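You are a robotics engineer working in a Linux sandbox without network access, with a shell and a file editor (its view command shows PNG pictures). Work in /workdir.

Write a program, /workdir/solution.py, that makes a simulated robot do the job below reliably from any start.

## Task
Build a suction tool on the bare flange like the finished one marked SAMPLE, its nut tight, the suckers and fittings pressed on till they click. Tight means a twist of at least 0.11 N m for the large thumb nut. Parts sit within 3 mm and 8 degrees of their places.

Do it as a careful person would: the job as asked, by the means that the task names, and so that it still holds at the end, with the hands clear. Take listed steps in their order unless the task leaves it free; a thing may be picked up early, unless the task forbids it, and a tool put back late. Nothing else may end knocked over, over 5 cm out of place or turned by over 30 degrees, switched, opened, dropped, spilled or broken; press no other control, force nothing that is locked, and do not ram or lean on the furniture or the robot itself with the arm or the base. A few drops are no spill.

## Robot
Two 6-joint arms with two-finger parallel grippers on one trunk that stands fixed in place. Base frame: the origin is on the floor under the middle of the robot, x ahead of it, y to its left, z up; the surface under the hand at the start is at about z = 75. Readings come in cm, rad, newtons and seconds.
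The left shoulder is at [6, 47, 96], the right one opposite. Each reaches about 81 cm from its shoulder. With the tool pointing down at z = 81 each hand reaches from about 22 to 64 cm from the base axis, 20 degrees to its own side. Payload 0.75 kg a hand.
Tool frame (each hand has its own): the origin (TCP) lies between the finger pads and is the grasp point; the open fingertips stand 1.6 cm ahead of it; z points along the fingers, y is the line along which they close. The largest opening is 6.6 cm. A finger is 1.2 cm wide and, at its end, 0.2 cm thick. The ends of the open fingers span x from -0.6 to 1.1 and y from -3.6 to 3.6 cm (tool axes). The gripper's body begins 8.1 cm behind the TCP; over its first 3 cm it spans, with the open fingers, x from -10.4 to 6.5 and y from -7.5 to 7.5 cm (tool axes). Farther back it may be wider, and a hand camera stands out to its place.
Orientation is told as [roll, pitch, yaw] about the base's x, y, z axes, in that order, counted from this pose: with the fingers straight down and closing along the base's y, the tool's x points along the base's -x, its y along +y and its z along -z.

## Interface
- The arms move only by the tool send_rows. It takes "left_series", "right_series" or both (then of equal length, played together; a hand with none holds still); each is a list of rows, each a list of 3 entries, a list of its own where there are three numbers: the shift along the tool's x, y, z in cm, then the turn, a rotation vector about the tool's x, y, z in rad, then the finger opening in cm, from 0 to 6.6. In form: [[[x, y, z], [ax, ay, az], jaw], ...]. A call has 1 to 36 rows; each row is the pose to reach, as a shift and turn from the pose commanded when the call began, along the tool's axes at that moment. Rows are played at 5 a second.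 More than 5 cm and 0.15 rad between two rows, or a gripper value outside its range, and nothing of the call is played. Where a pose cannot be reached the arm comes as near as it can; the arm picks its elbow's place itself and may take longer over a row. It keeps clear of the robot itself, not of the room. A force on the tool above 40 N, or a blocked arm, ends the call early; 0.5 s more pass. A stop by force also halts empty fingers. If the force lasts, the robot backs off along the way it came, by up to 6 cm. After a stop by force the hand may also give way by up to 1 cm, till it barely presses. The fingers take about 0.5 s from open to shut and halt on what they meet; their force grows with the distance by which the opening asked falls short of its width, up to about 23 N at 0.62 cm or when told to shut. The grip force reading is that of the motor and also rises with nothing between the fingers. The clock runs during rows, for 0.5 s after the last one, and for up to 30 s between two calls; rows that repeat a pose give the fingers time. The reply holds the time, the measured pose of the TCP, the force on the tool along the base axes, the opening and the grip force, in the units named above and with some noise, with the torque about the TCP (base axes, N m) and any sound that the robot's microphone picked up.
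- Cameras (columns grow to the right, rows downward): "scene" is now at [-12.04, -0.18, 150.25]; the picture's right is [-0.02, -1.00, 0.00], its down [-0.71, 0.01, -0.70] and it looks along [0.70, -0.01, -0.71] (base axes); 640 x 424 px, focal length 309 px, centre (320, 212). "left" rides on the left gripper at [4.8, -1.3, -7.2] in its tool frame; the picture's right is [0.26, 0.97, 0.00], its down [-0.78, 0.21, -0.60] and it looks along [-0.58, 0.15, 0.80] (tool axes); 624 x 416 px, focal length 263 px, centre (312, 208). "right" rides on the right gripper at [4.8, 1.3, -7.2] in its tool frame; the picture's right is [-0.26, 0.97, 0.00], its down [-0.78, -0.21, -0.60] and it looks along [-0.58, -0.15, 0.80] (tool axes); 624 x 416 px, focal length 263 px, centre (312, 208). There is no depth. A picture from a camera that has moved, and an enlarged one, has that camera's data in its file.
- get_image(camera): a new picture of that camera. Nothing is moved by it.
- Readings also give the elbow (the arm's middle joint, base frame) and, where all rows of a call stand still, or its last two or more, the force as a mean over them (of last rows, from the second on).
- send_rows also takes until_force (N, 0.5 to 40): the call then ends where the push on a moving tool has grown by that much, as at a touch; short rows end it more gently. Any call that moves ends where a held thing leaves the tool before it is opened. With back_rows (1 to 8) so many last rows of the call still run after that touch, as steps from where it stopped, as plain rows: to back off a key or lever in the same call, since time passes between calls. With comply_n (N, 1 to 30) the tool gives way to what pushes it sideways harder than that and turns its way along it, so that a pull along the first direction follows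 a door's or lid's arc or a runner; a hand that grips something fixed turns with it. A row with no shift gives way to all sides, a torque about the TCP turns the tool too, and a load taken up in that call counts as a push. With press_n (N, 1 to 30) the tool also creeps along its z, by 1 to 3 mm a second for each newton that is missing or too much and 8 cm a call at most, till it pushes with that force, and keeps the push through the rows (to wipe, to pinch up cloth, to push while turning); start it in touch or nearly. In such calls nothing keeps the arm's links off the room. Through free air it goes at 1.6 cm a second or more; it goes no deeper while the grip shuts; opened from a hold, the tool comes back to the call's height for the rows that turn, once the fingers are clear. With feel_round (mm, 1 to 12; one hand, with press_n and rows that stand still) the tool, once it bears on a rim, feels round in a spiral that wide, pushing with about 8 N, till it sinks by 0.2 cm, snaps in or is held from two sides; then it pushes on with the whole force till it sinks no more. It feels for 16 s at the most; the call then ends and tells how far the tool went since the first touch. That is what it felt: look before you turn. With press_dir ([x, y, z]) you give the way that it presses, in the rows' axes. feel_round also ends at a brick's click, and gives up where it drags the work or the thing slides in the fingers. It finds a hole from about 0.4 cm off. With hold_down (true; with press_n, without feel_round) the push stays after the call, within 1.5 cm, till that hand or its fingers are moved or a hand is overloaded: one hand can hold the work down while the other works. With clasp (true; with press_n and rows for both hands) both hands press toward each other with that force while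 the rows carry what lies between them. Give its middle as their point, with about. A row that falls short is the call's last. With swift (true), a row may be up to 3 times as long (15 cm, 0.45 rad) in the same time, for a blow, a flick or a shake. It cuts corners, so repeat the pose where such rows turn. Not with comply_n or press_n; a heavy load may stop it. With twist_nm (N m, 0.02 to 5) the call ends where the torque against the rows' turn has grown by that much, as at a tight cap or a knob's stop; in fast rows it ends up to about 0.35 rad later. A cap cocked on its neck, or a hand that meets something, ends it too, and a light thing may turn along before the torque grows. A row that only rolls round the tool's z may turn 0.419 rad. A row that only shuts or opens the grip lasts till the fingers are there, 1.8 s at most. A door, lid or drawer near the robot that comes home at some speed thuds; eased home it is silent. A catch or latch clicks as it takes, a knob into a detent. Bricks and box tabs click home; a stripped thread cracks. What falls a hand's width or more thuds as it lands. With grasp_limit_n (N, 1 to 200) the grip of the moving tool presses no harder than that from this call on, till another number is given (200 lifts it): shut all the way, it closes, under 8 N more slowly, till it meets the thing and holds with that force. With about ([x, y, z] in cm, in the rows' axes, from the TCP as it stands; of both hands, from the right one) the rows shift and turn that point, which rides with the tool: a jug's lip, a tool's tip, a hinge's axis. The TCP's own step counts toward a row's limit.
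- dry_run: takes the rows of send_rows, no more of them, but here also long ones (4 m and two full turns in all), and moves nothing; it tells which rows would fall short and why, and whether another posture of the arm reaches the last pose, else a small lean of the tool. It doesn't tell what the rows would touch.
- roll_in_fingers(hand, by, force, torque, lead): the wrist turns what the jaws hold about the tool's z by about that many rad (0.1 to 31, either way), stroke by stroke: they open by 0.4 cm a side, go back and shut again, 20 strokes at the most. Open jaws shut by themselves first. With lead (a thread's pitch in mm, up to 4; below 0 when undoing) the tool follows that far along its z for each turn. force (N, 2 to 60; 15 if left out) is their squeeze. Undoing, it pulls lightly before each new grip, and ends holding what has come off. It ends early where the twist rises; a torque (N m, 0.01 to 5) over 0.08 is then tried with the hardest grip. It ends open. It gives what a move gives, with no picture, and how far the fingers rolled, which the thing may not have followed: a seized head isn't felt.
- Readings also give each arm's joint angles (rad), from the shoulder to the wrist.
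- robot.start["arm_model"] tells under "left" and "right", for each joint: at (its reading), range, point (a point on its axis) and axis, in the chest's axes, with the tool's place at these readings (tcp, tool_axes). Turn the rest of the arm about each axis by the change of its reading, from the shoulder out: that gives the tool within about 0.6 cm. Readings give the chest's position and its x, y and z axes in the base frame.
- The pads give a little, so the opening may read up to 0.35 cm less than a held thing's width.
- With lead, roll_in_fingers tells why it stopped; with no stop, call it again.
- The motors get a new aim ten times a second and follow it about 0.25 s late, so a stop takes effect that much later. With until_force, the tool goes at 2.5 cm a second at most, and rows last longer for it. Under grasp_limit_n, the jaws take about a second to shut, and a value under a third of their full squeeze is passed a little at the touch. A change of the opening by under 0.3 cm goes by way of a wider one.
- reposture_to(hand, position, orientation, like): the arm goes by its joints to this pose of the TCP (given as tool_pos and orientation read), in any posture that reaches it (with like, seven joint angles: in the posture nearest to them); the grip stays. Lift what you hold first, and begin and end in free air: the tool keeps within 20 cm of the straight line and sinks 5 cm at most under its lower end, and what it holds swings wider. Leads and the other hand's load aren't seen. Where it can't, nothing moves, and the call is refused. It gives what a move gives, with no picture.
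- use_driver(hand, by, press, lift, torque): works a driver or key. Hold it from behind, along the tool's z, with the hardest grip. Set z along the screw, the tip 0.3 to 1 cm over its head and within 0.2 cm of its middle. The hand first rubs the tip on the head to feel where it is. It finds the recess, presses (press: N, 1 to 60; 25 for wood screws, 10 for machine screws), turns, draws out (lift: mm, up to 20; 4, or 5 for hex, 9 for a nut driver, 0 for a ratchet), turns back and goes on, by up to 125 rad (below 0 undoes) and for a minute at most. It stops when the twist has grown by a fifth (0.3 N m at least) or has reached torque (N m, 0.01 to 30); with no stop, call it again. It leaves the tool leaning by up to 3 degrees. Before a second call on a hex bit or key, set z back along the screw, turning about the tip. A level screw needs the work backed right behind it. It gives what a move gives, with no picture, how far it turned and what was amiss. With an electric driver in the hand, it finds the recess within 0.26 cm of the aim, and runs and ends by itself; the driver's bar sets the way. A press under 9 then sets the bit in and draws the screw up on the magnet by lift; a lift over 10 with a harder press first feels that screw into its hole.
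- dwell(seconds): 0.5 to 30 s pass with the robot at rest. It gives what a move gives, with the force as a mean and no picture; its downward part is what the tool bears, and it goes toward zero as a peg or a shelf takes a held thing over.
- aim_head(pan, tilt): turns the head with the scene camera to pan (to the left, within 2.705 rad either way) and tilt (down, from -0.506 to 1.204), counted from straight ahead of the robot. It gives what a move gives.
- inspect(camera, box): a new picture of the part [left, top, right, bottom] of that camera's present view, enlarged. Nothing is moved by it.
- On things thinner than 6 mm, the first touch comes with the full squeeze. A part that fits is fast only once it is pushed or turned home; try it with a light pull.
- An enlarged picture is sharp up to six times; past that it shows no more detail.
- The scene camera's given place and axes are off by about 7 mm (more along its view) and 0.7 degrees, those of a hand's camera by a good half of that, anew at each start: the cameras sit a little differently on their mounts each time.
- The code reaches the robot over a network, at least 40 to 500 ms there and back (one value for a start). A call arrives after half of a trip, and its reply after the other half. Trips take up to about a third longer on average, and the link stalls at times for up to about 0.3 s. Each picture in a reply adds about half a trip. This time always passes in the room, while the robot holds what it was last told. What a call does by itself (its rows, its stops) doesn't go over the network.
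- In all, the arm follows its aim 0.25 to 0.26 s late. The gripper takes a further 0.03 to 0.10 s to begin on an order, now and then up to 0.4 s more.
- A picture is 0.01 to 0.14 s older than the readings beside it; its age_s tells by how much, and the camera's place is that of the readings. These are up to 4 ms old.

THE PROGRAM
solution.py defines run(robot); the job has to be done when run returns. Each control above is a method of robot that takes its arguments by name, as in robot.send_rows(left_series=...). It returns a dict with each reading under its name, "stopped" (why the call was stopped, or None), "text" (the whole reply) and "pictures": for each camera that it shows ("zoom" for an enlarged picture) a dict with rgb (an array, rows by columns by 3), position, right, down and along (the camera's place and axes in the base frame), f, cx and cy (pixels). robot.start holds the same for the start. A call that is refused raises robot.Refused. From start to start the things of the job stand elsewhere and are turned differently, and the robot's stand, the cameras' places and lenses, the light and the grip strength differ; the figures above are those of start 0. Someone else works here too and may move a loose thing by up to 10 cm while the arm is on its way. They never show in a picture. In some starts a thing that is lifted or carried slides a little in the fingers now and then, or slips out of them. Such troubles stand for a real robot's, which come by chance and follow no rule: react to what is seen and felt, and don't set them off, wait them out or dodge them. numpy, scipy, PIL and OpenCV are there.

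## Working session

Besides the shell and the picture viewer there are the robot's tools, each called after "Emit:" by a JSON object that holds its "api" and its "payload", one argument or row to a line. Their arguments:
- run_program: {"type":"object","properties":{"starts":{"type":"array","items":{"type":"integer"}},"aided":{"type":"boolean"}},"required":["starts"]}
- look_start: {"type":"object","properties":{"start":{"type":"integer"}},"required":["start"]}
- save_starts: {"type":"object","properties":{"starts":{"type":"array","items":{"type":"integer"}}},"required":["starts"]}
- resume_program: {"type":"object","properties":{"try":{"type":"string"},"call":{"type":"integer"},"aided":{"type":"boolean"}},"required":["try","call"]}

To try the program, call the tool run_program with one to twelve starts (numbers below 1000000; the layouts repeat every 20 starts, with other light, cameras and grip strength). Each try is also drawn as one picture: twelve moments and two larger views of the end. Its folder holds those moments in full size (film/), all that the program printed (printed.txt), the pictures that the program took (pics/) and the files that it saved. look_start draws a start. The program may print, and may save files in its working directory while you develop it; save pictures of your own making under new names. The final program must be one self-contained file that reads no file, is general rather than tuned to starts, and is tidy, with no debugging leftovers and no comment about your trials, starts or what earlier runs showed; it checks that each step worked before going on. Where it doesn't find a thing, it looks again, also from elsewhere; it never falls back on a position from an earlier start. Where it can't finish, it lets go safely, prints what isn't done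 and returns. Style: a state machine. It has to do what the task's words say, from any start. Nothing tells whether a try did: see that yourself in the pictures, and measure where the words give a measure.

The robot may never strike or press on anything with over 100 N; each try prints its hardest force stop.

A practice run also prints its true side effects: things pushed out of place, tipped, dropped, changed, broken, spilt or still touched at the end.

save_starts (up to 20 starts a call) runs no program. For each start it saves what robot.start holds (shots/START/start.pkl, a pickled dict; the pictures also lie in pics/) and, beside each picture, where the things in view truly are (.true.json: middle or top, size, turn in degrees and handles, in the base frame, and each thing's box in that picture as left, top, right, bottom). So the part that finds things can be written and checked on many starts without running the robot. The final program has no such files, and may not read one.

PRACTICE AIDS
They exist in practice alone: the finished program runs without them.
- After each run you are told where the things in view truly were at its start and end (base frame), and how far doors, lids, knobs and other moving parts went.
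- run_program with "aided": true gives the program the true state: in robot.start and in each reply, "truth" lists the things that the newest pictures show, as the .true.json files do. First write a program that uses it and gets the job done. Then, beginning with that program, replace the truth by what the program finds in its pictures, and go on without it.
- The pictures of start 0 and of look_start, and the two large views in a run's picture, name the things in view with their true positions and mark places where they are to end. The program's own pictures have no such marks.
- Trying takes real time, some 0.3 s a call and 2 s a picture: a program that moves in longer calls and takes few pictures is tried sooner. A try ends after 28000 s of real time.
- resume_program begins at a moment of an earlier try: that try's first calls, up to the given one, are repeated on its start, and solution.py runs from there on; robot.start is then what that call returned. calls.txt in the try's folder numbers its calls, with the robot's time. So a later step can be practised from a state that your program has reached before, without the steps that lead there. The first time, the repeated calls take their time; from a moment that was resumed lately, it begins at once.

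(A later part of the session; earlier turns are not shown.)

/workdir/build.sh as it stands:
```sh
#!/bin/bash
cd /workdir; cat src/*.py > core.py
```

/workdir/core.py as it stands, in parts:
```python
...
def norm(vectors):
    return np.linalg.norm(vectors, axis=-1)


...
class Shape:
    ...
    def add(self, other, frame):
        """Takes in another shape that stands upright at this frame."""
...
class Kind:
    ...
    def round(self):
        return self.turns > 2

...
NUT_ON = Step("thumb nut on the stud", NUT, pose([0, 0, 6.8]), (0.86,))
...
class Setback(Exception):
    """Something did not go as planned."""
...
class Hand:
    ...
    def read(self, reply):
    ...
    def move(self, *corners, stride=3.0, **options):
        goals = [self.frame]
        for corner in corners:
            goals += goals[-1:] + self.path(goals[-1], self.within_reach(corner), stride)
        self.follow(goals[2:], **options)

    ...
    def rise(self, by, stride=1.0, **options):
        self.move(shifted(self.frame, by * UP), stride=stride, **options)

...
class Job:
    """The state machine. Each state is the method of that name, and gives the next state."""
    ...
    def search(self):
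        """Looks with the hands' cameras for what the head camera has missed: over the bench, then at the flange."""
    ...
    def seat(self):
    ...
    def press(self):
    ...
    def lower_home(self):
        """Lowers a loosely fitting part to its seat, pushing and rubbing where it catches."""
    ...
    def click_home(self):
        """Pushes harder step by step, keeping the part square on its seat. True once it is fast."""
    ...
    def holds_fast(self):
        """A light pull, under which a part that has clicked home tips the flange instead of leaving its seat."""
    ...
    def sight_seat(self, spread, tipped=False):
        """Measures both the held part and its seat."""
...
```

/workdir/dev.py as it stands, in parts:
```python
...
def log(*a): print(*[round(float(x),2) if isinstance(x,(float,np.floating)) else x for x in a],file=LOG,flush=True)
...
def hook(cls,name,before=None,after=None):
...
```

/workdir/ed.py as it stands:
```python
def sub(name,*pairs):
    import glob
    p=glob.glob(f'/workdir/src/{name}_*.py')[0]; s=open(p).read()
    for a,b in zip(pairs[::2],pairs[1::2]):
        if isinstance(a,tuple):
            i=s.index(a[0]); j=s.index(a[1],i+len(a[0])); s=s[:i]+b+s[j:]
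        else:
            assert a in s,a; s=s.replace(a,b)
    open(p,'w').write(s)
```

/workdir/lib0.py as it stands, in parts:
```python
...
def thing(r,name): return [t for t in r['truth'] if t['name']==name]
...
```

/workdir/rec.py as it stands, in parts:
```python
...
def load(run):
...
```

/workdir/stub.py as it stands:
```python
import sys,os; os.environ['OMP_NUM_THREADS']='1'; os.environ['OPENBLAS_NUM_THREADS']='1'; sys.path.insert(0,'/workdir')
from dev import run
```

```bash
cd /workdir && cat dev.py; cat t45.py; cat lg.sh; cat rec.py
```

```text
"""dev harness: logging, checkpoints and resume around core.py"""
import sys,os,time,pickle,traceback,io,json,builtins,shutil
import numpy as np,cv2
cv2.setNumThreads(1)
import core
from core import *
from rec import Rec
import rec
np.set_printoptions(precision=2,suppress=True,linewidth=200)
LOG=open('dev.txt','w'); N=[0]; LAST={}; TRUTH=[]; T0=time.time(); PICS=[0]
MUTE=[0]; RNG=np.random.default_rng()
def log(*a): print(*[round(float(x),2) if isinstance(x,(float,np.floating)) else x for x in a],file=LOG,flush=True)
NAMES={'flange':'flange','hose fitting':'hose','silencer':'silencer','red collar':'collar','black cross arm':'black cross','white cross arm':'white cross','thumb nut':'nut','sucker':'sucker'}
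def tr(name,near=None):
    ts=[t for t in TRUTH if NAMES[name] in t['name']]
    if not ts: return ''
    t=min(ts,key=lambda t:0 if near is None else norm(np.array(t['centre'])-near))
    return 'TRUE %s %s z%.1f tilt%s yaw%s'%(name[:3],t['centre'][:2],t['foot_top_z'][0],t['tilt'],t['yaw'])
class R(Rec):
    def __getattr__(s,name):
        g=Rec.__getattr__(s,name)
        def f(**kw):
            N[0]+=1
            if time.time()-T0>5000: raise RuntimeError('dev time limit')
            r=g(**kw)
            if 'clock' in r: LAST.update(r)
            if 'snap' in str(r.get('heard')) and RNG.random()<MUTE[0]: r=dict(r,heard=None); log('PRINT',N[0],'MUTED')
            if r.get('truth'): TRUTH[:]=r['truth']
            if r.get('pictures'): PICS[0]+=1
            x={k:v for k,v in r.items() if not k.startswith(('left_','right_','chest','head','text','truth','pictures','clock','taken','stops so','stopped in')) and 'allow a turn' not in k and v}
            if x and name=='send_rows': log('      !!',N[0],str(x)[:300])
            return r
        return f
SHARED={f'{n}':v for n,v in vars(core).items() if isinstance(v,Kind)}
SHARED.update({f'step{i}':s for i,s in enumerate(STEPS)}); SHARED.update({n+'shape':v.shape for n,v in list(SHARED.items()) if isinstance(v,Kind)})
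class P(pickle.Pickler):
    def persistent_id(s,o):
        if isinstance(o,Rec): return 'robot'
        if isinstance(o,Relief): return ('relief',cv2.imencode('.png',np.uint8(o.layers[...,0].clip(0)*5))[1].tobytes())
        if isinstance(o,(Kind,Step,Shape)): return next((n for n,v in SHARED.items() if v is o),None)
def load_job(path,robot=None):
    class U(pickle.Unpickler):
        def persistent_load(s,i):
            if i=='robot': return robot
            if i[0]=='relief': return Relief(heights=np.float32(cv2.imdecode(np.frombuffer(i[1],np.uint8),0))/5)
            return SHARED[i]
    return U(open(path,'rb')).load()
def hook(cls,name,before=None,after=None):
    if not hasattr(cls,name): return
    f=getattr(cls,name)
    def g(*a,**k):
        if before: before(*a,**k)
        r=f(*a,**k)
        if after: after(r,*a,**k)
        return r
    setattr(cls,name,g)
SH=[]
def shares():
    s=' '.join('%.2f/%d'%x for x in SH[-4:]); SH.clear(); return s
hook(core,'fit',after=lambda r,*a,**k:SH.append((r.share,r.seen)))
def enter_state(name):
    def f(j):
        os.makedirs('ck',exist_ok=True); P(open(f'ck/{N[0]}_{name}.pkl','wb')).dump(j)
        t=j.transfer; x=''
        if name in('pick','seat','put_down','tip_back'):
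            tool=(t.start if name=='pick' else t.end)@t.grasp
            x='%s %s cost %.1f lean %.0f head %.0f %s -> %s %s'%(t.hand.side,t.thing.kind.name,t.cost,np.degrees(np.arccos(-tool[2,2].clip(-1,1))),np.degrees(wrap(bearing(-tool[:3,0])-t.hand.toward(tool[:3,3]))),t.start[:3,3],t.end[:3,3],t.step.name if t.step else '')
        if name!='plan': log('==',name.upper(),'call',N[0],'t',LAST.get('clock'),'real',int(time.time()-T0),x)
    return f
for s in State:
    if s is not State.END: hook(Job,s.name.lower(),before=enter_state(s.name.lower()))
def deg(f): return np.degrees(np.r_[f[:2,2],bearing(f[:3,0])])
hook(Bench,'take_stock',after=lambda r,b,s:(SH.clear(),log('  stock',b.sample is not None,[(t.kind.name[:5],t.position[:2].round(1).tolist())+((int(np.degrees(tilt(t.frame))),) if tilt(t.frame)>.1 else ()) for t in [b.flange]+b.loose if t])))
hook(core,'calibrate_joints',after=lambda r,*a:log('  cal',shares(),np.degrees(r[0]),r[2][:2,3]))
hook(Hand,'shift_origin',before=lambda h,by:log('  origin',by,tr('flange')))
for cls in (Job,getattr(core,'Worker',None)):
  if cls is None or (cls is Job and hasattr(core,'Worker')): continue
  hook(cls,'sight',after=lambda r,j,t,s,*a,**k:log('  sight',N[0],t.kind.name[:6],shares(),t.position,deg(t.frame),tr(t.kind.name,t.position)) if not j.holding else None)
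  def held(r,j):
    g=inv(j.transfer.grasp); k=j.transfer.thing.kind
    j._h='held %s %s %s w%.2f'%(shares(),apply(g,k.grip*UP),np.degrees(g[:2,2]).round(1),j.hand.opening)
  hook(cls,'sight_held',after=held)
  def err(j):
    d=inv(j.transfer.end)@j.held_frame
    return d[:3,3],deg(d).round(1)
  hook(cls,'sight_seat',after=lambda r,j,*a,**k:log("  seat",N[0],j._h,'| fl',shares(),'err',*err(j),'Fz',j.hand.push,tr(j.transfer.thing.kind.name,j.held_frame[:3,3]),tr('flange')))
  hook(cls,'release',before=lambda j,*a,**k:log('  release',N[0],*err(j),'Fz',j.hand.push))
  hook(cls,'nut_height',after=lambda r,j,*a:log('  nut',N[0],shares(),r,tr('thumb nut'),tr('flange')))
  hook(cls,'find_on_flange',after=lambda r,j,s,*a:log('  onflange',s.kind.name,shares(),(inv(j.bench.flange.frame@s.seat)@r.frame)[:3,3],deg(inv(j.bench.flange.frame@s.seat)@r.frame)))
hook(Job,'holds_fast',after=lambda r,j:log('PRINT',N[0],'pull test',r))
hook(Job,'grip_higher',before=lambda j:log('    anew',N[0]))
hook(Job,'pick',after=lambda r,j:log('  ',j._h,'Fz',j.hand.push))
hook(Hand,'wiggle',before=lambda h,p,g,r,t:log('    wiggle',N[0],r,p-g,'Fz',h.push))
hook(Hand,"line_up",after=lambda r,h,p,g,*a:log('    lined',N[0],apply(h.frame@inv(g),p)-p))
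TW=[]
hook(Hand,'roll_to',after=lambda r,h,by:TW.append('%.1f:%.2f'%(h.rolled,h.twist)) if h.jaw==0 else None)
hook(Hand,'mean_twist',after=lambda r,h:TW.append('[%.2f]'%r))
hook(Job,'nip_nut',after=lambda r,j,*a:(log('    nip',N[0],r,'Fz',j.hand.push,'w',j.hand.opening,*TW),TW.clear()))
hook(Job,'run_nut_down',after=lambda r,j,*a:(log('    stroke',N[0],r,'Fz',j.hand.push,'w',j.hand.opening,*TW),TW.clear()))
hook(Job,'examine',after=lambda r,j:log('PRINT',N[0],'examined',r.name,j.suspect.middle[:2],'t%.0f'%np.degrees(tilt(j.suspect.frame)),np.sort(np.array(SH)[-len(SH)//2*2:,0].reshape(-1,2).mean(1))[::-1][:3] if len(SH)%2==0 else '',SH.clear() or tr(j.suspect.kind.name,j.suspect.middle)))
def pr(*a): log('PRINT',N[0],*a,shares())
core.PATIENCE=80
core.print=pr
def run(robot):
    shutil.copy('/workdir/core.py','core_used.txt')
    now=robot.start; robot=R(robot)
    try:
        if now.get('clock',1)>0:
            import resume
            return resume.go(robot,now)
        n=int(os.getcwd().split('start')[-1])
        if n>=950000:
            import scen; scen.pops(robot,n)
        elif n>=940000:
            import scen; scen.leaning(robot,n)
        elif n>=930000:
            import scen; scen.over(robot,n)
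        elif n>=920000:
            import scen; scen.fallen(robot,n)
        elif n>=910000:
            import scen; MUTE[0]=.3; scen.topple(robot,n)
        elif n>=900000:
            import scen; scen.go(robot,n)
        else: core.run(robot)
    except Exception:
        log(traceback.format_exc()); print('CRASH',traceback.format_exc()[-300:])
    log('END call',N[0],'t',LAST.get('clock'),'real',int(time.time()-T0),'pics',PICS[0],'cpu',int(time.process_time()),'MB',__import__('resource').getrusage(0).ru_maxrss//1000)
def resumed(robot,now,folder,ck):
    robot.start=rec.load('/workdir/runs/'+folder)[0][2]; N[0]=int(ck.split('_')[0])
    return load_job(f'/workdir/runs/{folder}/ck/{ck}.pkl',robot)
import glob,re,collections
out=collections.defaultdict(list)
for d in sorted(glob.glob('runs/0*')):
    try: L=open(d+'/dev.txt').read().split('\n')
    except: continue
    cur=''
    for i,l in enumerate(L):
        if l.startswith('== SEAT'): cur=next((k for k in ('sucker','hose','silencer') if k in l.split('cost')[0]),'other')
        if 'pull test' in l:
            ok='True' in l
            S=[x for x in L[max(i-12,0):i] if ' seat ' in x][-3:]
            S=S[:-1] if ok else S[-2:]
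            def h(x):
                m=re.search(r'err \[([^\]]*)\].*Fz (\S+)',x); return '%.2f/%s'%(float(m[1].split()[2]),m[2])
            out[cur,ok].append(d[5:8]+':'+'>'.join(map(h,S)))
for k,v in out.items(): print(k,len(v),' '.join(v))
#!/bin/bash
# lg.sh run from to : dev log between two calls
awk -v a=$2 -v b=$3 '{if($1=="==")n=$4; else if($2+0>0&&$2==int($2))n=$2; if(n>=a&&n<=b)print}' /workdir/runs/$1/dev.txt | grep -v "lined\|stock" | sed 's/TRUE//g;s/  */ /g' | cut -c1-${4:-200}
"""dev only: records every call of a try, for offline study"""
import pickle,glob,os,time,numpy as np,cv2
class Rec:
    def __init__(s,robot):
        s._r=robot; s.start=robot.start; s.Refused=robot.Refused
        s.f=open('log.pkl','wb'); s._put('start',{},robot.start)
    def _put(s,name,kw,r):
        r=dict(r); r['pictures']={c:{k:v for k,v in p.items() if k!='rgb'} for c,p in r.get('pictures',{}).items()}
        pickle.dump((name,kw,r),s.f); s.f.flush()
    def note(s,**kw):
        pickle.dump(('note',kw,{'pictures':{}}),s.f); s.f.flush()
    def __getattr__(s,name):
        def f(**kw):
            try: r=getattr(s._r,name)(**kw)
            except s.Refused as e:
                s._put(name,kw,{'refused':str(e)}); raise
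            s._put(name,kw,r); return r
        return f
class Pic(dict):
    def __missing__(s,k):
        if k=='rgb': return np.ascontiguousarray(cv2.imread(s['file'])[...,::-1])
        raise KeyError(k)
def folder(run):
    return glob.glob(f'/workdir/runs/{int(run):03d}_*')[0] if str(run).isdigit() else run
def load(run):
    d=folder(run); out=[]
    with open(d+'/log.pkl','rb') as f:
        while True:
            try: out.append(pickle.load(f))
            except EOFError: break
    files=sorted(glob.glob(d+'/pics/*.png'),key=lambda x:int(os.path.basename(x).split('_')[0]))
    by={}
    for x in files: by.setdefault(os.path.basename(x)[:-4].split('_')[1],[]).append(x)
    for c in by:
        users=[r for n,kw,r in out if c in r['pictures']]
        fs=by[c][len(by[c])-len(users):]
        for r,x in zip(users,fs): r['pictures'][c]=Pic(r['pictures'][c],file=x)
    return out
```

```bash
cd /workdir && cp solution.py sol_039.py && cat > solution.py <<'E'
def run(robot):
    s=robot.start
    print({k:v for k,v in s.items() if k in('clock','heard','stopped','right_force','right_tool_pos','right_gripper_width','right_wrist_torque')})
    r=robot.get_image(camera='right')
    for t in r.get('truth',[]):
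        if 'silencer' in t['name'] or 'flange' in t['name']: print(t['name'],t['centre'],t['foot_top_z'],t['tilt'],t['yaw'])
E
python3 t45.py | cut -c1-1500
```

```text
('sucker', True) 17 020:-0.18/4.1>0.08/-5.4 020:-0.07/4.9>0.14/-6.5 020:-0.39/7.5>-0.04/-7.1 020:-2.22/2.0>-1.40/-5.1 020:-0.03/17.5>0.09/-7.5 032:-0.31/4.7>-0.00/-7.1 032:-0.26/14.0>0.22/-6.3 032:-0.31/5.2>0.05/-6.8 032:-0.33/4.3>-0.36/-6.9 032:-0.21/8.2>0.18/-5.1 033:-0.25/6.7>0.11/-5.6 033:-0.17/11.8>0.12/-7.4 036:-0.14/7.8>0.17/-5.1 038:-0.29/8.7>0.24/-6.0 038:-0.27/14.2>0.20/-6.4 038:-0.16/7.2>0.17/-7.5 038:-0.19/12.8>0.04/-4.8
('hose', True) 7 020:0.03/17.4>0.02/-9.0 023:0.03/20.0>0.03/-6.9 031:-0.01/16.7>0.02/-6.2 032:-0.03/18.5>-0.00/-8.2 032:-0.04/19.4>-0.03/-6.7 034:-0.00/19.8>0.00/-8.8 035:-0.07/18.3>-0.07/-6.7
('silencer', True) 12 020:-0.41/6.0>-0.37/-8.0 029:0.01/17.9>0.01/-8.2 029:-0.06/19.2>-0.06/-6.8 029:-0.12/6.5>-0.10/-5.5 031:-0.07/18.5>-0.05/-7.2 032:-0.09/17.0>-0.09/-7.6 032:-0.06/12.2>-0.08/-7.7 033:-0.12/17.0>-0.08/-7.2 033:-0.04/20.2>-0.05/-6.9 033:-0.01/16.2>-0.02/-5.5 034:-0.25/5.0>-0.26/-8.1 038:0.01/20.0>-0.00/-8.4
('sucker', False) 1 037:-0.27/7.6>0.33/-5.3
```

Emit:
{"api": "resume_program", "payload": {
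  "try": "runs/039_start109",
  "call": 164,
  "aided": true
}}

```text
start 109: the program ran to its end; ended at 306 s after 1 calls; force stops 0; side effects: st silencer is still touched; picture: runs/040_start109/film.png
truly, at the start (base frame, cm): bare tool flange middle [35.1, 9.3, 78.9], turned -170.0 degrees; red collar middle [22.9, 6.9, 76.2], turned 55.0 degrees; black cross arm middle [48.8, 4.1, 76.6], turned -96.0 degrees; white cross arm middle [29.3, -14.1, 76.1], turned -63.0 degrees; large thumb nut middle [25.0, 16.0, 75.7], turned 144.0 degrees; black hose fitting middle [22.0, -2.6, 76.2], turned -3.0 degrees; brass silencer middle [26.9, -24.3, 76.3], turned -163.0 degrees; blue sucker middle [30.1, 31.2, 76.1], turned -21.0 degrees; blue sucker middle [39.3, 20.5, 76.1], turned -160.0 degrees; blue sucker middle [35.2, -0.5, 76.1], turned 90.0 degrees; blue sucker middle [33.7, 19.2, 76.1], turned 56.0 degrees; small wooden holder middle [39.5, -12.0, 75.5], turned -90.0 degrees; short test block middle [50.0, -20.0, 78.7], turned -93.0 degrees; lid middle [78.0, 32.0, 96.0], turned -90.0 degrees; middle test block middle [58.0, -18.5, 79.5], turned -88.0 degrees; plastic cup middle [73.0, 23.0, 80.0], turned -90.0 degrees
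truly, at the end (base frame, cm): bare tool flange middle [34.1, 0.7, 78.9], turned -170.0 degrees; red collar middle [22.9, 6.9, 76.2], turned 55.0 degrees; black cross arm middle [48.8, 4.1, 76.6], turned -96.0 degrees; white cross arm middle [29.3, -14.1, 76.1], turned -63.0 degrees; large thumb nut middle [25.0, 16.0, 75.7], turned 144.0 degrees; brass silencer middle [30.0, 3.0, 77.6], turned 143.0 degrees; blue sucker middle [30.1, 31.2, 76.1], turned -21.0 degrees; blue sucker middle [39.3, 20.5, 76.1], turned -160.0 degrees; blue sucker middle [33.9, -9.8, 76.1], turned 69.0 degrees; blue sucker middle [33.7, 19.2, 76.1], turned 56.0 degrees; small wooden holder middle [39.5, -12.0, 75.5], turned -90.0 degrees; short test block middle [50.0, -20.0, 78.7], turned -93.0 degrees; middle test block middle [58.0, -18.5, 79.5], turned -88.0 degrees; tall test block middle [66.0, -20.0, 80.5], turned -82.0 degrees
truly, parts that move: speed dial turns from 0 (shut) to 70 (open) degrees: 70 at the start, 70 to 70 on the way, 70 at the end; probe button slides from 0 (shut) to 3 (open) mm: -0 at the start, -0 to -0 on the way, -0 at the end; down button slides from 0 (shut) to 3 (open) mm: -0 at the start, -0 to -0 on the way, -0 at the end; parts scale tare button slides from 0 (shut) to 2 (open) mm: -0 at the start, -0 to -0 on the way, -0 at the end; power switch turns from 0 (shut) to 20 (open) degrees: 20 at the start, 20 to 20 on the way, 20 at the end
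{'stopped': None, 'clock': 304.8, 'right_tool_pos': [30.5, 2.48, 79.03], 'right_force': [0.4, 1.7, -4.6], 'right_wrist_torque': [0.0, -0.05, 0.02], 'right_gripper_width': 1.22, 'heard': 'pop'}
bare tool flange [34.1, 0.7, 78.9] [75.0, 82.7] 0 -170.0
brass silencer [30.0, 3.0, 77.5] [76.2, 78.9] 2 143.0
```

Emit:
{"api": "resume_program", "payload": {
  "try": "runs/039_start109",
  "call": 167,
  "aided": true
}}

```text
start 109: the program ran to its end; ended at 310 s after 1 calls; force stops 0; side effects: st silencer is still touched; picture: runs/041_start109/film.png
truly, at the start (base frame, cm): bare tool flange middle [35.1, 9.3, 78.9], turned -170.0 degrees; red collar middle [22.9, 6.9, 76.2], turned 55.0 degrees; black cross arm middle [48.8, 4.1, 76.6], turned -96.0 degrees; white cross arm middle [29.3, -14.1, 76.1], turned -63.0 degrees; large thumb nut middle [25.0, 16.0, 75.7], turned 144.0 degrees; black hose fitting middle [22.0, -2.6, 76.2], turned -3.0 degrees; brass silencer middle [26.9, -24.3, 76.3], turned -163.0 degrees; blue sucker middle [30.1, 31.2, 76.1], turned -21.0 degrees; blue sucker middle [39.3, 20.5, 76.1], turned -160.0 degrees; blue sucker middle [35.2, -0.5, 76.1], turned 90.0 degrees; blue sucker middle [33.7, 19.2, 76.1], turned 56.0 degrees; small wooden holder middle [39.5, -12.0, 75.5], turned -90.0 degrees; short test block middle [50.0, -20.0, 78.7], turned -93.0 degrees; lid middle [78.0, 32.0, 96.0], turned -90.0 degrees; middle test block middle [58.0, -18.5, 79.5], turned -88.0 degrees; plastic cup middle [73.0, 23.0, 80.0], turned -90.0 degrees
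truly, at the end (base frame, cm): bare tool flange middle [34.1, 0.7, 78.9], turned -171.0 degrees; red collar middle [22.9, 6.9, 76.2], turned 55.0 degrees; black cross arm middle [48.8, 4.1, 76.6], turned -96.0 degrees; white cross arm middle [29.3, -14.1, 76.1], turned -63.0 degrees; large thumb nut middle [25.0, 16.0, 75.7], turned 144.0 degrees; brass silencer middle [30.1, 3.1, 77.1], turned 143.0 degrees; blue sucker middle [30.1, 31.2, 76.1], turned -21.0 degrees; blue sucker middle [39.3, 20.5, 76.1], turned -160.0 degrees; blue sucker middle [33.9, -9.8, 76.1], turned 69.0 degrees; blue sucker middle [33.7, 19.2, 76.1], turned 56.0 degrees; small wooden holder middle [39.5, -12.0, 75.5], turned -90.0 degrees; short test block middle [50.0, -20.0, 78.7], turned -93.0 degrees; middle test block middle [58.0, -18.5, 79.5], turned -88.0 degrees; tall test block middle [66.0, -20.0, 80.5], turned -82.0 degrees
{'stopped': None, 'clock': 308.4, 'right_tool_pos': [30.59, 2.51, 78.69], 'right_force': [-0.9, -1.4, 3.3], 'right_wrist_torque': [-0.12, 0.06, -0.03], 'right_gripper_width': 1.22}
bare tool flange [34.1, 0.7, 78.9] [75.0, 82.7] 0 -171.0
brass silencer [30.1, 3.1, 77.2] [75.9, 78.5] 2 143.0
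```

```bash
cd /workdir && cat > t55.py <<'E'
import glob,re,collections,numpy as np
out=collections.defaultdict(list)
for d in sorted(glob.glob('runs/03[1-8]*')):
    try: L=open(d+'/dev.txt').read().split('\n')
    except: continue
    cur='';press=False
    for i,l in enumerate(L):
        if l.startswith('== '): press=l.startswith('== PRESS')
        if l.startswith('== SEAT'): cur=next((k for k in ('sucker','hose','silencer') if k in l.split('cost')[0]),'other')
        if press and cur!='other' and l.startswith('  seat'):
            m=re.search(r'err \[([^\]]*)\].*Fz (\S+) TRUE (suc|hos|sil) \[[^\]]*\] z(\S+)',l)
            if m: out[cur,m[4]].append((float(m[1].split()[2]),float(m[2])))
for k in sorted(out):
    v=np.array(out[k]); print(k,len(v),'height',np.percentile(v[:,0],[0,10,50,90,100]).round(2),'Fz',np.percentile(v[:,1],[0,10,50,90,100]).round(1))
E
python3 t55.py; sed -n '/def pops/,$p' scen.py
```

```text
('hose', '75.8') 28 height [-0.08 -0.06 -0.01  0.    0.02] Fz [-1.3  3.9 13.4 18.4 19.8]
('hose', '75.9') 7 height [-0.07 -0.04  0.    0.07  0.07] Fz [-8.2 -7.  -0.5  1.8  3.2]
('hose', '76.0') 2 height [-0.03 -0.03 -0.02 -0.    0.  ] Fz [-8.8 -8.6 -7.8 -6.9 -6.7]
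('hose', '76.2') 1 height [-0.07 -0.07 -0.07 -0.07 -0.07] Fz [-6.7 -6.7 -6.7 -6.7 -6.7]
('silencer', '75.8') 51 height [-0.25 -0.2  -0.06  0.01  0.07] Fz [-7.6  3.4 12.1 17.  20.2]
('silencer', '75.9') 13 height [-0.26 -0.13 -0.07  0.07  0.11] Fz [-8.4 -8.  -2.7  3.6  4.4]
('silencer', '76.0') 4 height [-0.12 -0.11 -0.08 -0.04 -0.02] Fz [-7.2 -5.4 -0.8 -0.   0.1]
('silencer', '76.1') 2 height [-0.05 -0.05 -0.04 -0.02 -0.02] Fz [-7.2 -7.  -6.4 -5.7 -5.5]
('sucker', '80.9') 5 height [-0.27 -0.26 -0.22 -0.1  -0.04] Fz [ 0.   1.1  7.6 10.8 12.8]
('sucker', '81.0') 15 height [-0.31 -0.27 -0.18 -0.13  0.16] Fz [ 5.8  6.9 11.7 14.1 15.1]
('sucker', '81.1') 57 height [-0.47 -0.29 -0.14 -0.06  0.04] Fz [ 0.1  1.5  3.6  9.9 12. ]
('sucker', '81.2') 126 height [-0.31 -0.22 -0.11 -0.    0.04] Fz [-1.   0.8  2.4  5.8  8.8]
('sucker', '81.3') 60 height [-0.33 -0.21 -0.08  0.07  0.17] Fz [-1.  -0.3  1.2  6.2  8.2]
('sucker', '81.4') 30 height [-0.57 -0.12  0.07  0.26  0.36] Fz [-5.1 -0.8  5.9  8.1  8.6]
('sucker', '81.5') 57 height [-0.08  0.05  0.23  0.32  0.35] Fz [-6.3 -1.   7.2  8.5  9. ]
('sucker', '81.6') 81 height [-0.03  0.14  0.24  0.36  0.46] Fz [-7.5  5.2  6.8  7.9  8.5]
('sucker', '81.7') 22 height [-0.36  0.21  0.28  0.37  0.4 ] Fz [-6.9  5.   6.   7.1  7.6]
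('sucker', '81.8') 3 height [0.25 0.26 0.28 0.35 0.37] Fz [4.6 4.9 6.1 8.7 9.3]
('sucker', '81.9') 1 height [-0. -0. -0. -0. -0.] Fz [-7.1 -7.1 -7.1 -7.1 -7.1]
def pops(robot,n):
    """grips and lets go of seated fittings again and again, listening"""
    rng=np.random.default_rng(n); j=Job(robot); plan=Job.plan; H=[]
    hook(Hand,'read',after=lambda r,h,reply:H.append(reply.get('heard')) if reply.get('heard') else None)
    def heard():
        s=','.join(H); H.clear(); return s or '-'
    Job.plan=lambda j: State.END if len(j.bench.done)==2 else plan(j)
    j.run(); b=j.bench
    for step in STEPS[:2]:
        b.done.remove(step); b.rebuild(); j.pending=step; heard()
        for k in range(18):
            if j.check() is not State.PICK: break
            j.pick(); h=j.hand; a=heard()
            h.rise(-.1,push=4,rest=2); c=heard()
            pv=pose(j.held_frame[:3,3]); ang=rng.uniform(0,.05)
            g=shifted(pv@pose(axes=rot(ang*level(rng.uniform(0,6.3))))@inv(pv)@h.frame,rng.uniform(0,.1)*level(rng.uniform(0,6.3))-.05*UP)
            h.move(g,stride=.3,push=2,rest=2); d=heard(); v=k%3
            h.relax(push=[0,4,0][v]); e=heard(); fz=h.push; z=h.frame[:3,3]; w=j.transfer.width+RELEASE_SPARE; h.look(); t=truth_of(step.kind,z)
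            if v==2: h.set_jaw(*np.linspace(h.opening-.6,h.opening+.6,5),w)
            else: h.set_jaw(*np.linspace(h.opening,w,3),w)
            f=heard(); dz=h.frame[:3,3]-z; j.holding=False; h.move(drawn_back(h.frame,3),stride=.8)
            log('CYC',N[0],step.kind.name[:3],'ABC'[v],'grip',a,'press',c,'tilt',d,'relax',e,'open',f,'back',heard(),'ang %.1f'%np.degrees(ang),'Fz',fz,dz,t and (t['centre'][2],t['tilt']))
        b.done.append(step); b.rebuild()
```

```bash
cd /workdir && cat > t56.py <<'E'
import glob,pickle,collections
c=collections.Counter(); keys=collections.defaultdict(set); txt=collections.Counter()
for d in sorted(glob.glob('runs/03[1-8]*')):
    try: f=open(d+'/log.pkl','rb')
    except: continue
    while True:
        try: n,kw,r=pickle.load(f)
        except EOFError: break
        keys[n]|=set(r)
        if r.get('heard'): c[n,r['heard']]+=1
        if n in('inspect','get_image') and ('snap' in r.get('text','') or 'hear' in r.get('text','')): txt[r['text'][:200]]+=1
print(c); print(keys['inspect'],keys['get_image']); print(txt)
E
python3 t56.py; for r in runs/038* runs/036*; do grep -B9 "pull test" $r/dev.txt | grep -i "sil\|hos\|pull\|!!" | sed 's/TRUE//g;s/  */ /g' | cut -c1-210 | tail -12; done | grep -B8 -A1 "sil\|hos" | head -40
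```

```text
Counter({('send_rows', 'snap'): 263, ('send_rows', 'pop'): 25, ('send_rows', 'thud'): 1, ('send_rows', 'thud, thud, thud'): 1})
{'4.85 times; it has an f, cx and cy of its own', '1.27 times; it has an f, cx and cy of its own', '5.65 times; it has an f, cx and cy of its own', '1.36 times; it has an f, cx and cy of its own', '2.30 times; it has an f, cx and cy of its own', '4.54 times; it has an f, cx and cy of its own', '1.15 times; it has an f, cx and cy of its own', '3.95 times; it has an f, cx and cy of its own', '5.81 times; it has an f, cx and cy of its own', '1.89 times; it has an f, cx and cy of its own', '2.27 times; it has an f, cx and cy of its own', '1.52 times; it has an f, cx and cy of its own', '1.09 times; it has an f, cx and cy of its own', '2.68 times; it has an f, cx and cy of its own', '4.04 times; it has an f, cx and cy of its own', '2.35 times; it has an f, cx and cy of its own', '1.65 times; it has an f, cx and cy of its own', '5.12 times; it has an f, cx and cy of its own', '2.42 times; it has an f, cx and cy of its own', '2.44 times; it has an f, cx and cy of its own', '2.41 times; it has an f, cx and cy of its own', '2.97 times; it has an f, cx and cy of its own', '2.23 times; it has an f, cx and cy of its own', '1.57 times; it has an f, cx and cy of its own', '1.54 times; it has an f, cx and cy of its own', '1.91 times; it has an f, cx and cy of its own', '3.01 times; it has an f, cx and cy of its own', '2.77 times; it has an f, cx and cy of its own', '2.12 times; it has an f, cx and cy of its own', '1.34 times; it has an f, cx and cy of its own', '5.37 times; it has an f, cx and cy of its own', '1.26 times; it has an f, cx and cy of its own', '1.64 times; it has an f, cx and cy of its own', '1.94 times; it has an f, cx and cy of its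 own', '2.65 times; it has an f, cx and cy of its own', '4.76 times; it has an f, cx and cy of its own', '2.51 times; it has an f, cx and cy of its own', '2.89 times; it has an f, cx and cy of its own', '1.63 times; it has an f, cx and cy of its own', '5.11 times; it has an f, cx and cy of its own', '2.74 times; it has an f, cx and cy of its own', '2.59 times; it has an f, cx and cy of its own', '2.28 times; it has an f, cx and cy of its own', '4.96 times; it has an f, cx and cy of its own', '5.52 times; it has an f, cx and cy of its own', '1.13 times; it has an f, cx and cy of its own', '3.20 times; it has an f, cx and cy of its own', '1.69 times; it has an f, cx and cy of its own', '1.22 times; it has an f, cx and cy of its own', '4.33 times; it has an f, cx and cy of its own', '1.42 times; it has an f, cx and cy of its own', '1.02 times; it has an f, cx and cy of its own', 'stopped', '2.01 times; it has an f, cx and cy of its own', '2.75 times; it has an f, cx and cy of its own', '1.80 times; it has an f, cx and cy of its own', '4.61 times; it has an f, cx and cy of its own', '4.51 times; it has an f, cx and cy of its own', '3.85 times; it has an f, cx and cy of its own', '3.12 times; it has an f, cx and cy of its own', '5.43 times; it has an f, cx and cy of its own', '2.93 times; it has an f, cx and cy of its own', '1.12 times; it has an f, cx and cy of its own', '2.20 times; it has an f, cx and cy of its own', '1.32 times; it has an f, cx and cy of its own', '2.61 times; it has an f, cx and cy of its own', '1.49 times; it has an f, cx and cy of its own', '4.60 times; it has an f, cx and cy of its own', '4.67 times; it has an f, cx and cy of its own', '2.54 times; it has an f, cx and cy of its own', '1.24 times; it has an f, cx and cy of its own', '2.55 times; it has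 an f, cx and cy of its own', '2.31 times; it has an f, cx and cy of its own', '2.48 times; it has an f, cx and cy of its own', '1.19 times; it has an f, cx and cy of its own', '2.58 times; it has an f, cx and cy of its own', '5.51 times; it has an f, cx and cy of its own', '6.04 times; it has an f, cx and cy of its own', '2.81 times; it has an f, cx and cy of its own', '2.29 times; it has an f, cx and cy of its own', '4.10 times; it has an f, cx and cy of its own', '3.72 times; it has an f, cx and cy of its own', '5.24 times; it has an f, cx and cy of its own', '5.89 times; it has an f, cx and cy of its own', '1.90 times; it has an f, cx and cy of its own', '4.00 times; it has an f, cx and cy of its own', '1.72 times; it has an f, cx and cy of its own', '2.16 times; it has an f, cx and cy of its own', '3.44 times; it has an f, cx and cy of its own', '1.18 times; it has an f, cx and cy of its own', '2.04 times; it has an f, cx and cy of its own', '3.97 times; it has an f, cx and cy of its own', '3.92 times; it has an f, cx and cy of its own', '1.85 times; it has an f, cx and cy of its own', '5.71 times; it has an f, cx and cy of its own', '1.31 times; it has an f, cx and cy of its own', '2.10 times; it has an f, cx and cy of its own', '2.39 times; it has an f, cx and cy of its own', '5.87 times; it has an f, cx and cy of its own', '1.35 times; it has an f, cx and cy of its own', '2.64 times; it has an f, cx and cy of its own', '1.48 times; it has an f, cx and cy of its own', '4.46 times; it has an f, cx and cy of its own', '1.83 times; it has an f, cx and cy of its own', '1.74 times; it has an f, cx and cy of its own', '5.97 times; it has an f, cx and cy of its own', '1.87 times; it has an f, cx and cy of its own', '4.99 times; it has an f, cx and cy of its own', '2.38 times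; it has an f, cx and cy of its own', '1.17 times; it has an f, cx and cy of its own', '4.02 times; it has an f, cx and cy of its own', '2.06 times; it has an f, cx and cy of its own', '3.75 times; it has an f, cx and cy of its own', '1.81 times; it has an f, cx and cy of its own', '3.70 times; it has an f, cx and cy of its own', '2.17 times; it has an f, cx and cy of its own', '1.40 times; it has an f, cx and cy of its own', '5.98 times; it has an f, cx and cy of its own', '1.70 times; it has an f, cx and cy of its own', '2.60 times; it has an f, cx and cy of its own', '1.71 times; it has an f, cx and cy of its own', '2.45 times; it has an f, cx and cy of its own', '2.03 times; it has an f, cx and cy of its own', '3.59 times; it has an f, cx and cy of its own', '4.27 times; it has an f, cx and cy of its own', '1.93 times; it has an f, cx and cy of its own', '2.49 times; it has an f, cx and cy of its own', '1.99 times; it has an f, cx and cy of its own', 'truth', '4.74 times; it has an f, cx and cy of its own', '5.77 times; it has an f, cx and cy of its own', '1.28 times; it has an f, cx and cy of its own', '2.99 times; it has an f, cx and cy of its own', '5.33 times; it has an f, cx and cy of its own', '2.37 times; it has an f, cx and cy of its own', '1.45 times; it has an f, cx and cy of its own', '2.21 times; it has an f, cx and cy of its own', '2.14 times; it has an f, cx and cy of its own', '4.13 times; it has an f, cx and cy of its own', '1.75 times; it has an f, cx and cy of its own', '2.32 times; it has an f, cx and cy of its own', '4.92 times; it has an f, cx and cy of its own', '2.88 times; it has an f, cx and cy of its own', '1.77 times; it has an f, cx and cy of its own', '5.04 times; it has an f, cx and cy of its own', '2.90 times; it has an f, cx and cy of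 its own', '5.42 times; it has an f, cx and cy of its own', '5.57 times; it has an f, cx and cy of its own', '4.48 times; it has an f, cx and cy of its own', '5.30 times; it has an f, cx and cy of its own', '2.33 times; it has an f, cx and cy of its own', '4.32 times; it has an f, cx and cy of its own', '2.46 times; it has an f, cx and cy of its own', '4.82 times; it has an f, cx and cy of its own', '3.18 times; it has an f, cx and cy of its own', '5.56 times; it has an f, cx and cy of its own', '1.66 times; it has an f, cx and cy of its own', '2.22 times; it has an f, cx and cy of its own', '5.66 times; it has an f, cx and cy of its own', '1.98 times; it has an f, cx and cy of its own', '5.16 times; it has an f, cx and cy of its own', '2.07 times; it has an f, cx and cy of its own', '3.08 times; it has an f, cx and cy of its own', '3.90 times; it has an f, cx and cy of its own', '2.62 times; it has an f, cx and cy of its own', '1.29 times; it has an f, cx and cy of its own', '1.55 times; it has an f, cx and cy of its own', '2.43 times; it has an f, cx and cy of its own', '4.37 times; it has an f, cx and cy of its own', '1.61 times; it has an f, cx and cy of its own', '2.09 times; it has an f, cx and cy of its own', '4.21 times; it has an f, cx and cy of its own', '3.25 times; it has an f, cx and cy of its own', '2.08 times; it has an f, cx and cy of its own', '1.56 times; it has an f, cx and cy of its own', '2.34 times; it has an f, cx and cy of its own', '2.15 times; it has an f, cx and cy of its own', '2.52 times; it has an f, cx and cy of its own', '1.21 times; it has an f, cx and cy of its own', '2.85 times; it has an f, cx and cy of its own', '2.00 times; it has an f, cx and cy of its own', '1.58 times; it has an f, cx and cy of its own', '3.09 times; it has an f,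 cx and cy of its own', '1.76 times; it has an f, cx and cy of its own', '2.50 times; it has an f, cx and cy of its own', '4.81 times; it has an f, cx and cy of its own', '1.44 times; it has an f, cx and cy of its own', '1.84 times; it has an f, cx and cy of its own', '1.96 times; it has an f, cx and cy of its own', '3.74 times; it has an f, cx and cy of its own', '1.46 times; it has an f, cx and cy of its own', '1.11 times; it has an f, cx and cy of its own', '1.10 times; it has an f, cx and cy of its own', '1.78 times; it has an f, cx and cy of its own', '1.38 times; it has an f, cx and cy of its own', '1.16 times; it has an f, cx and cy of its own', '2.25 times; it has an f, cx and cy of its own', '1.79 times; it has an f, cx and cy of its own', '4.87 times; it has an f, cx and cy of its own', '3.88 times; it has an f, cx and cy of its own', '1.73 times; it has an f, cx and cy of its own', '2.36 times; it has an f, cx and cy of its own', '2.56 times; it has an f, cx and cy of its own', '3.98 times; it has an f, cx and cy of its own', '4.18 times; it has an f, cx and cy of its own', '1.86 times; it has an f, cx and cy of its own', '3.93 times; it has an f, cx and cy of its own', '3.07 times; it has an f, cx and cy of its own', '4.44 times; it has an f, cx and cy of its own', '4.56 times; it has an f, cx and cy of its own', '5.23 times; it has an f, cx and cy of its own', 'pictures', '1.14 times; it has an f, cx and cy of its own', '2.83 times; it has an f, cx and cy of its own', '1.53 times; it has an f, cx and cy of its own', '1.51 times; it has an f, cx and cy of its own', '2.70 times; it has an f, cx and cy of its own', '1.82 times; it has an f, cx and cy of its own', '4.93 times; it has an f, cx and cy of its own', '5.73 times; it has an f, cx and cy of its own', '1.41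 times; it has an f, cx and cy of its own', '3.04 times; it has an f, cx and cy of its own', '4.12 times; it has an f, cx and cy of its own', '2.72 times; it has an f, cx and cy of its own', '1.30 times; it has an f, cx and cy of its own', '2.40 times; it has an f, cx and cy of its own', '5.08 times; it has an f, cx and cy of its own', 'text', '2.24 times; it has an f, cx and cy of its own', '5.61 times; it has an f, cx and cy of its own', '5.20 times; it has an f, cx and cy of its own', '2.71 times; it has an f, cx and cy of its own', '2.13 times; it has an f, cx and cy of its own', '5.29 times; it has an f, cx and cy of its own', '1.67 times; it has an f, cx and cy of its own', '2.53 times; it has an f, cx and cy of its own', '4.08 times; it has an f, cx and cy of its own', '2.18 times; it has an f, cx and cy of its own', '1.68 times; it has an f, cx and cy of its own', '1.59 times; it has an f, cx and cy of its own', '1.39 times; it has an f, cx and cy of its own', '3.76 times; it has an f, cx and cy of its own', '2.63 times; it has an f, cx and cy of its own', '4.66 times; it has an f, cx and cy of its own', '4.24 times; it has an f, cx and cy of its own', '2.67 times; it has an f, cx and cy of its own', '3.79 times; it has an f, cx and cy of its own', '1.95 times; it has an f, cx and cy of its own', '2.19 times; it has an f, cx and cy of its own', '4.78 times; it has an f, cx and cy of its own', '2.11 times; it has an f, cx and cy of its own', '3.22 times; it has an f, cx and cy of its own', '1.47 times; it has an f, cx and cy of its own', '4.16 times; it has an f, cx and cy of its own', '1.97 times; it has an f, cx and cy of its own', '2.66 times; it has an f, cx and cy of its own', '5.05 times; it has an f, cx and cy of its own', '1.62 times; it has an f, cx and cy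 of its own', '1.88 times; it has an f, cx and cy of its own', '2.02 times; it has an f, cx and cy of its own', '3.83 times; it has an f, cx and cy of its own', '2.86 times; it has an f, cx and cy of its own', '2.26 times; it has an f, cx and cy of its own', '5.58 times; it has an f, cx and cy of its own', '1.23 times; it has an f, cx and cy of its own', '2.57 times; it has an f, cx and cy of its own', '2.05 times; it has an f, cx and cy of its own', '1.25 times; it has an f, cx and cy of its own', '1.50 times; it has an f, cx and cy of its own', '1.33 times; it has an f, cx and cy of its own', '3.96 times; it has an f, cx and cy of its own', '4.71 times; it has an f, cx and cy of its own', '1.37 times; it has an f, cx and cy of its own', '1.20 times; it has an f, cx and cy of its own', '1.43 times; it has an f, cx and cy of its own', '2.87 times; it has an f, cx and cy of its own', '1.92 times; it has an f, cx and cy of its own', '2.47 times; it has an f, cx and cy of its own', '4.41 times; it has an f, cx and cy of its own', '1.60 times; it has an f, cx and cy of its own', '4.20 times; it has an f, cx and cy of its own', '4.42 times; it has an f, cx and cy of its own', '2.91 times; it has an f, cx and cy of its own', '3.89 times; it has an f, cx and cy of its own'} {'text', 'taken', 'pictures', 'stopped', 'truth'}
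Counter()
PRINT 447 pull test True
 seat 130 held 0.72/53 [0.18 0.01 1.07] [4.2 0.3] w1.21 | fl 0.80/171 err [-0.07 0. 0. ] [ 0.9 0.4 -0.8] Fz 9.3 sil [37.2, 3.8] z75.8 tilt1 yaw98.0 fla [35.6, -0.6] z75.0 tilt0 yaw109.0
 seat 133 held 0.74/53 [0.18 0.01 1.06] [4.1 0.4] w1.21 | fl 0.79/170 err [-0.08 0. 0.01] [ 0.9 0.4 -0.9] Fz 15.2 sil [37.2, 3.8] z75.8 tilt1 yaw97.0 fla [35.6, -0.6] z75.0 tilt0 yaw109.0
 seat 136 held 0.75/53 [0.19 0.01 1.06] [4. 0.4] w1.21 | fl 0.80/170 err [-0.08 -0. 0.01] [ 1. 0.5 -1. ] Fz 18.4 sil [37.3, 3.8] z75.8 tilt1 yaw97.0 fla [35.6, -0.6] z75.0 tilt0 yaw109.0
 seat 139 held 0.74/53 [0.18 0.01 1.06] [3.8 0.4] w1.21 | fl 0.80/170 err [-0.08 -0. 0.01] [ 1. 0.5 -1. ] Fz 20.0 sil [37.3, 3.8] z75.8 tilt1 yaw97.0 fla [35.6, -0.6] z75.0 tilt0 yaw109.0
 seat 143 held 0.74/53 [0.17 0.01 1.06] [3.4 0.3] w1.21 | fl 0.83/172 err [-0.07 -0. -0. ] [ 0.8 0.5 -1.3] Fz -8.4 sil [37.3, 3.8] z75.9 tilt1 yaw96.0 fla [35.6, -0.6] z75.0 tilt0 yaw108.0
 seat 146 held 0.70/53 [0.17 0.01 1.06] [2.9 0.3] w1.21 | fl 0.81/172 err [-0.08 0.01 0. ] [ 1.3 0.5 -1.3] Fz -2.7 sil [37.3, 3.8] z75.9 tilt0 yaw96.0 fla [35.6, -0.5] z75.0 tilt0 yaw108.0
PRINT 146 pull test True
```

```bash
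cd /workdir && python3 - <<'E'
from ed import sub
sub('g','''    def click_home(self):
        """Pushes harder step by step, keeping the part square on its seat. True once it is fast."""
        hand, top''','''    def click_home(self):
        """True once the part is fast: its click has been heard, or it has stood a light pull."""
        for _ in range(3):
            if not self.push_home():
                return False
            if self.hand.clicked or self.holds_fast():
                return True
        return False

    def push_home(self):
        """Pushes harder step by step, keeping the part square on its seat. False if it gets off the seat."""
        hand, top''',
'''                break
        return hand.clicked or self.holds_fast()
''','''                break
        return True
''',
'''            hand.move(before, stride=0.15, push=2)
            self.sight_seat(0.15, tipped=True)
        return hand.clicked
''','''            hand.move(before, stride=0.15, push=2, rest=3)
            self.sight_seat(0.15, tipped=True)
        return hand.clicked

    def comes_off(self):
        """Draws the held part off its seat, if it is on it. False if the flange comes along; it is then set down."""
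        hand, transfer = self.hand, self.transfer
        while transfer.step and self.height < transfer.step.gates[0] and norm((self.held_frame - transfer.end)[:2, 3]) < 1:
            before, height = hand.frame, self.height
            hand.rise(0.8, stride=0.2, push=-1, rest=2)
            with suppress(Setback):
                self.sight_seat(0.15, tipped=True)
            if self.height < max(height + 0.3, 0.45):
                hand.move(before, stride=0.2, push=2, rest=3)
                return False
        return True
''',
'''        if self.holding and (self.pending or not hand.holds):
''','''        if self.holding and (self.pending or not hand.holds or not self.comes_off()):
''')
E
./build.sh; cat >> scen.py <<'E'

def stuck(robot,n):
    """each step is given up once: on its seat (fast or loose), or just entered"""
    rng=np.random.default_rng(n); j=Job(robot); seen=set(); press=Job.press
    hook(Job,'comes_off',after=lambda r,j:log('PRINT',N[0],'comes off',r,j.transfer.thing.kind.name))
    def p(j):
        step=j.transfer.step
        if step in seen: return press(j)
        seen.add(step); mode=rng.integers(3)
        if mode==0 or step is NUT_ON: raise Setback('scenario: just entered')
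        if step.clicks: j.click_home()
        else: j.lower_home()
        if mode==2 and step.clicks:
            h=j.hand
            for pull in (3,5,7):
                if h.clicked: h.rise(.2,stride=.15,push=-pull,rest=2)
            log('PRINT',N[0],'scenario: pulled, clicked',h.clicked); h.clicked=False; h.rise(-.4,stride=.15,push=0); j.sight_seat(.15,tipped=True)
            h.clicked=False
            return press(j)
        j.hand.clicked=False
        raise Setback('scenario: home')
    Job.press=p; core.PATIENCE=120; j.run()
E
sed -i 's/^        if n>=950000:/        if n>=960000:\n            import scen; MUTE[0]=.3; scen.stuck(robot,n)\n        elif n>=950000:/' dev.py; head -5 scen.py; cp stub.py solution.py; cat sm.py
```

```text
"""dev only: drops the parts on purpose, then runs the job"""
from dev import *
def go(robot,n):
    rng=np.random.default_rng(n); j=Job(robot); j.survey()
    if j.bench.missing: j.search()
import sys,glob,re
for d in sorted(sum([glob.glob(f'/workdir/runs/{a}*') for a in sys.argv[1:]],[])):
    out=[]; w=0; L=open(d+'/dev.txt').read().split('\n'); ns=0; tw=""; oor=0
    for l in L:
        m=re.match(r'== (SEAT|PUT_DOWN|TIP_BACK) call (\d+).* (left|right) (\w+).* cost (\S+) lean (\d+)',l)
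        if m: out.append(' %s:%s%s%s(%.0f/%s)'%(m[2],m[3][0].upper(),m[4][:3],dict(S='',P='>',T='^')[m[1][0]],abs(float(m[5])),m[6]))
        if 'wiggle' in l: out.append('w')
        if ' anew ' in l: out.append('G')
        if 'stroke' in l: ns+=1
        if ' nip ' in l: tw+=' '+l.split()[2]
        if l.startswith('PRINT') and 'is built' not in l: out.append('\n   '+l[6:110]+'\n   ')
        if '!!' in l and 'out of reach' in l:
            oor+=1
            if oor<3: out.append(' [OOR %s]'%l.split()[1])
        elif '!!' in l and "{'heard': 'snap'}" not in l: out.append('\n   '+l.strip()[:120]+'\n   ')
        if l.startswith('Traceback'): out.append(' CRASH')
        if l.startswith('END'): out.append((' nut %d/%s '%(ns,tw) if ns else ' ')+' '.join(l.split()[:7])+(' OOR %d'%oor if oor else ''))
    print(d.split('/')[-1],''.join(out).replace('\n   \n','\n'))
```

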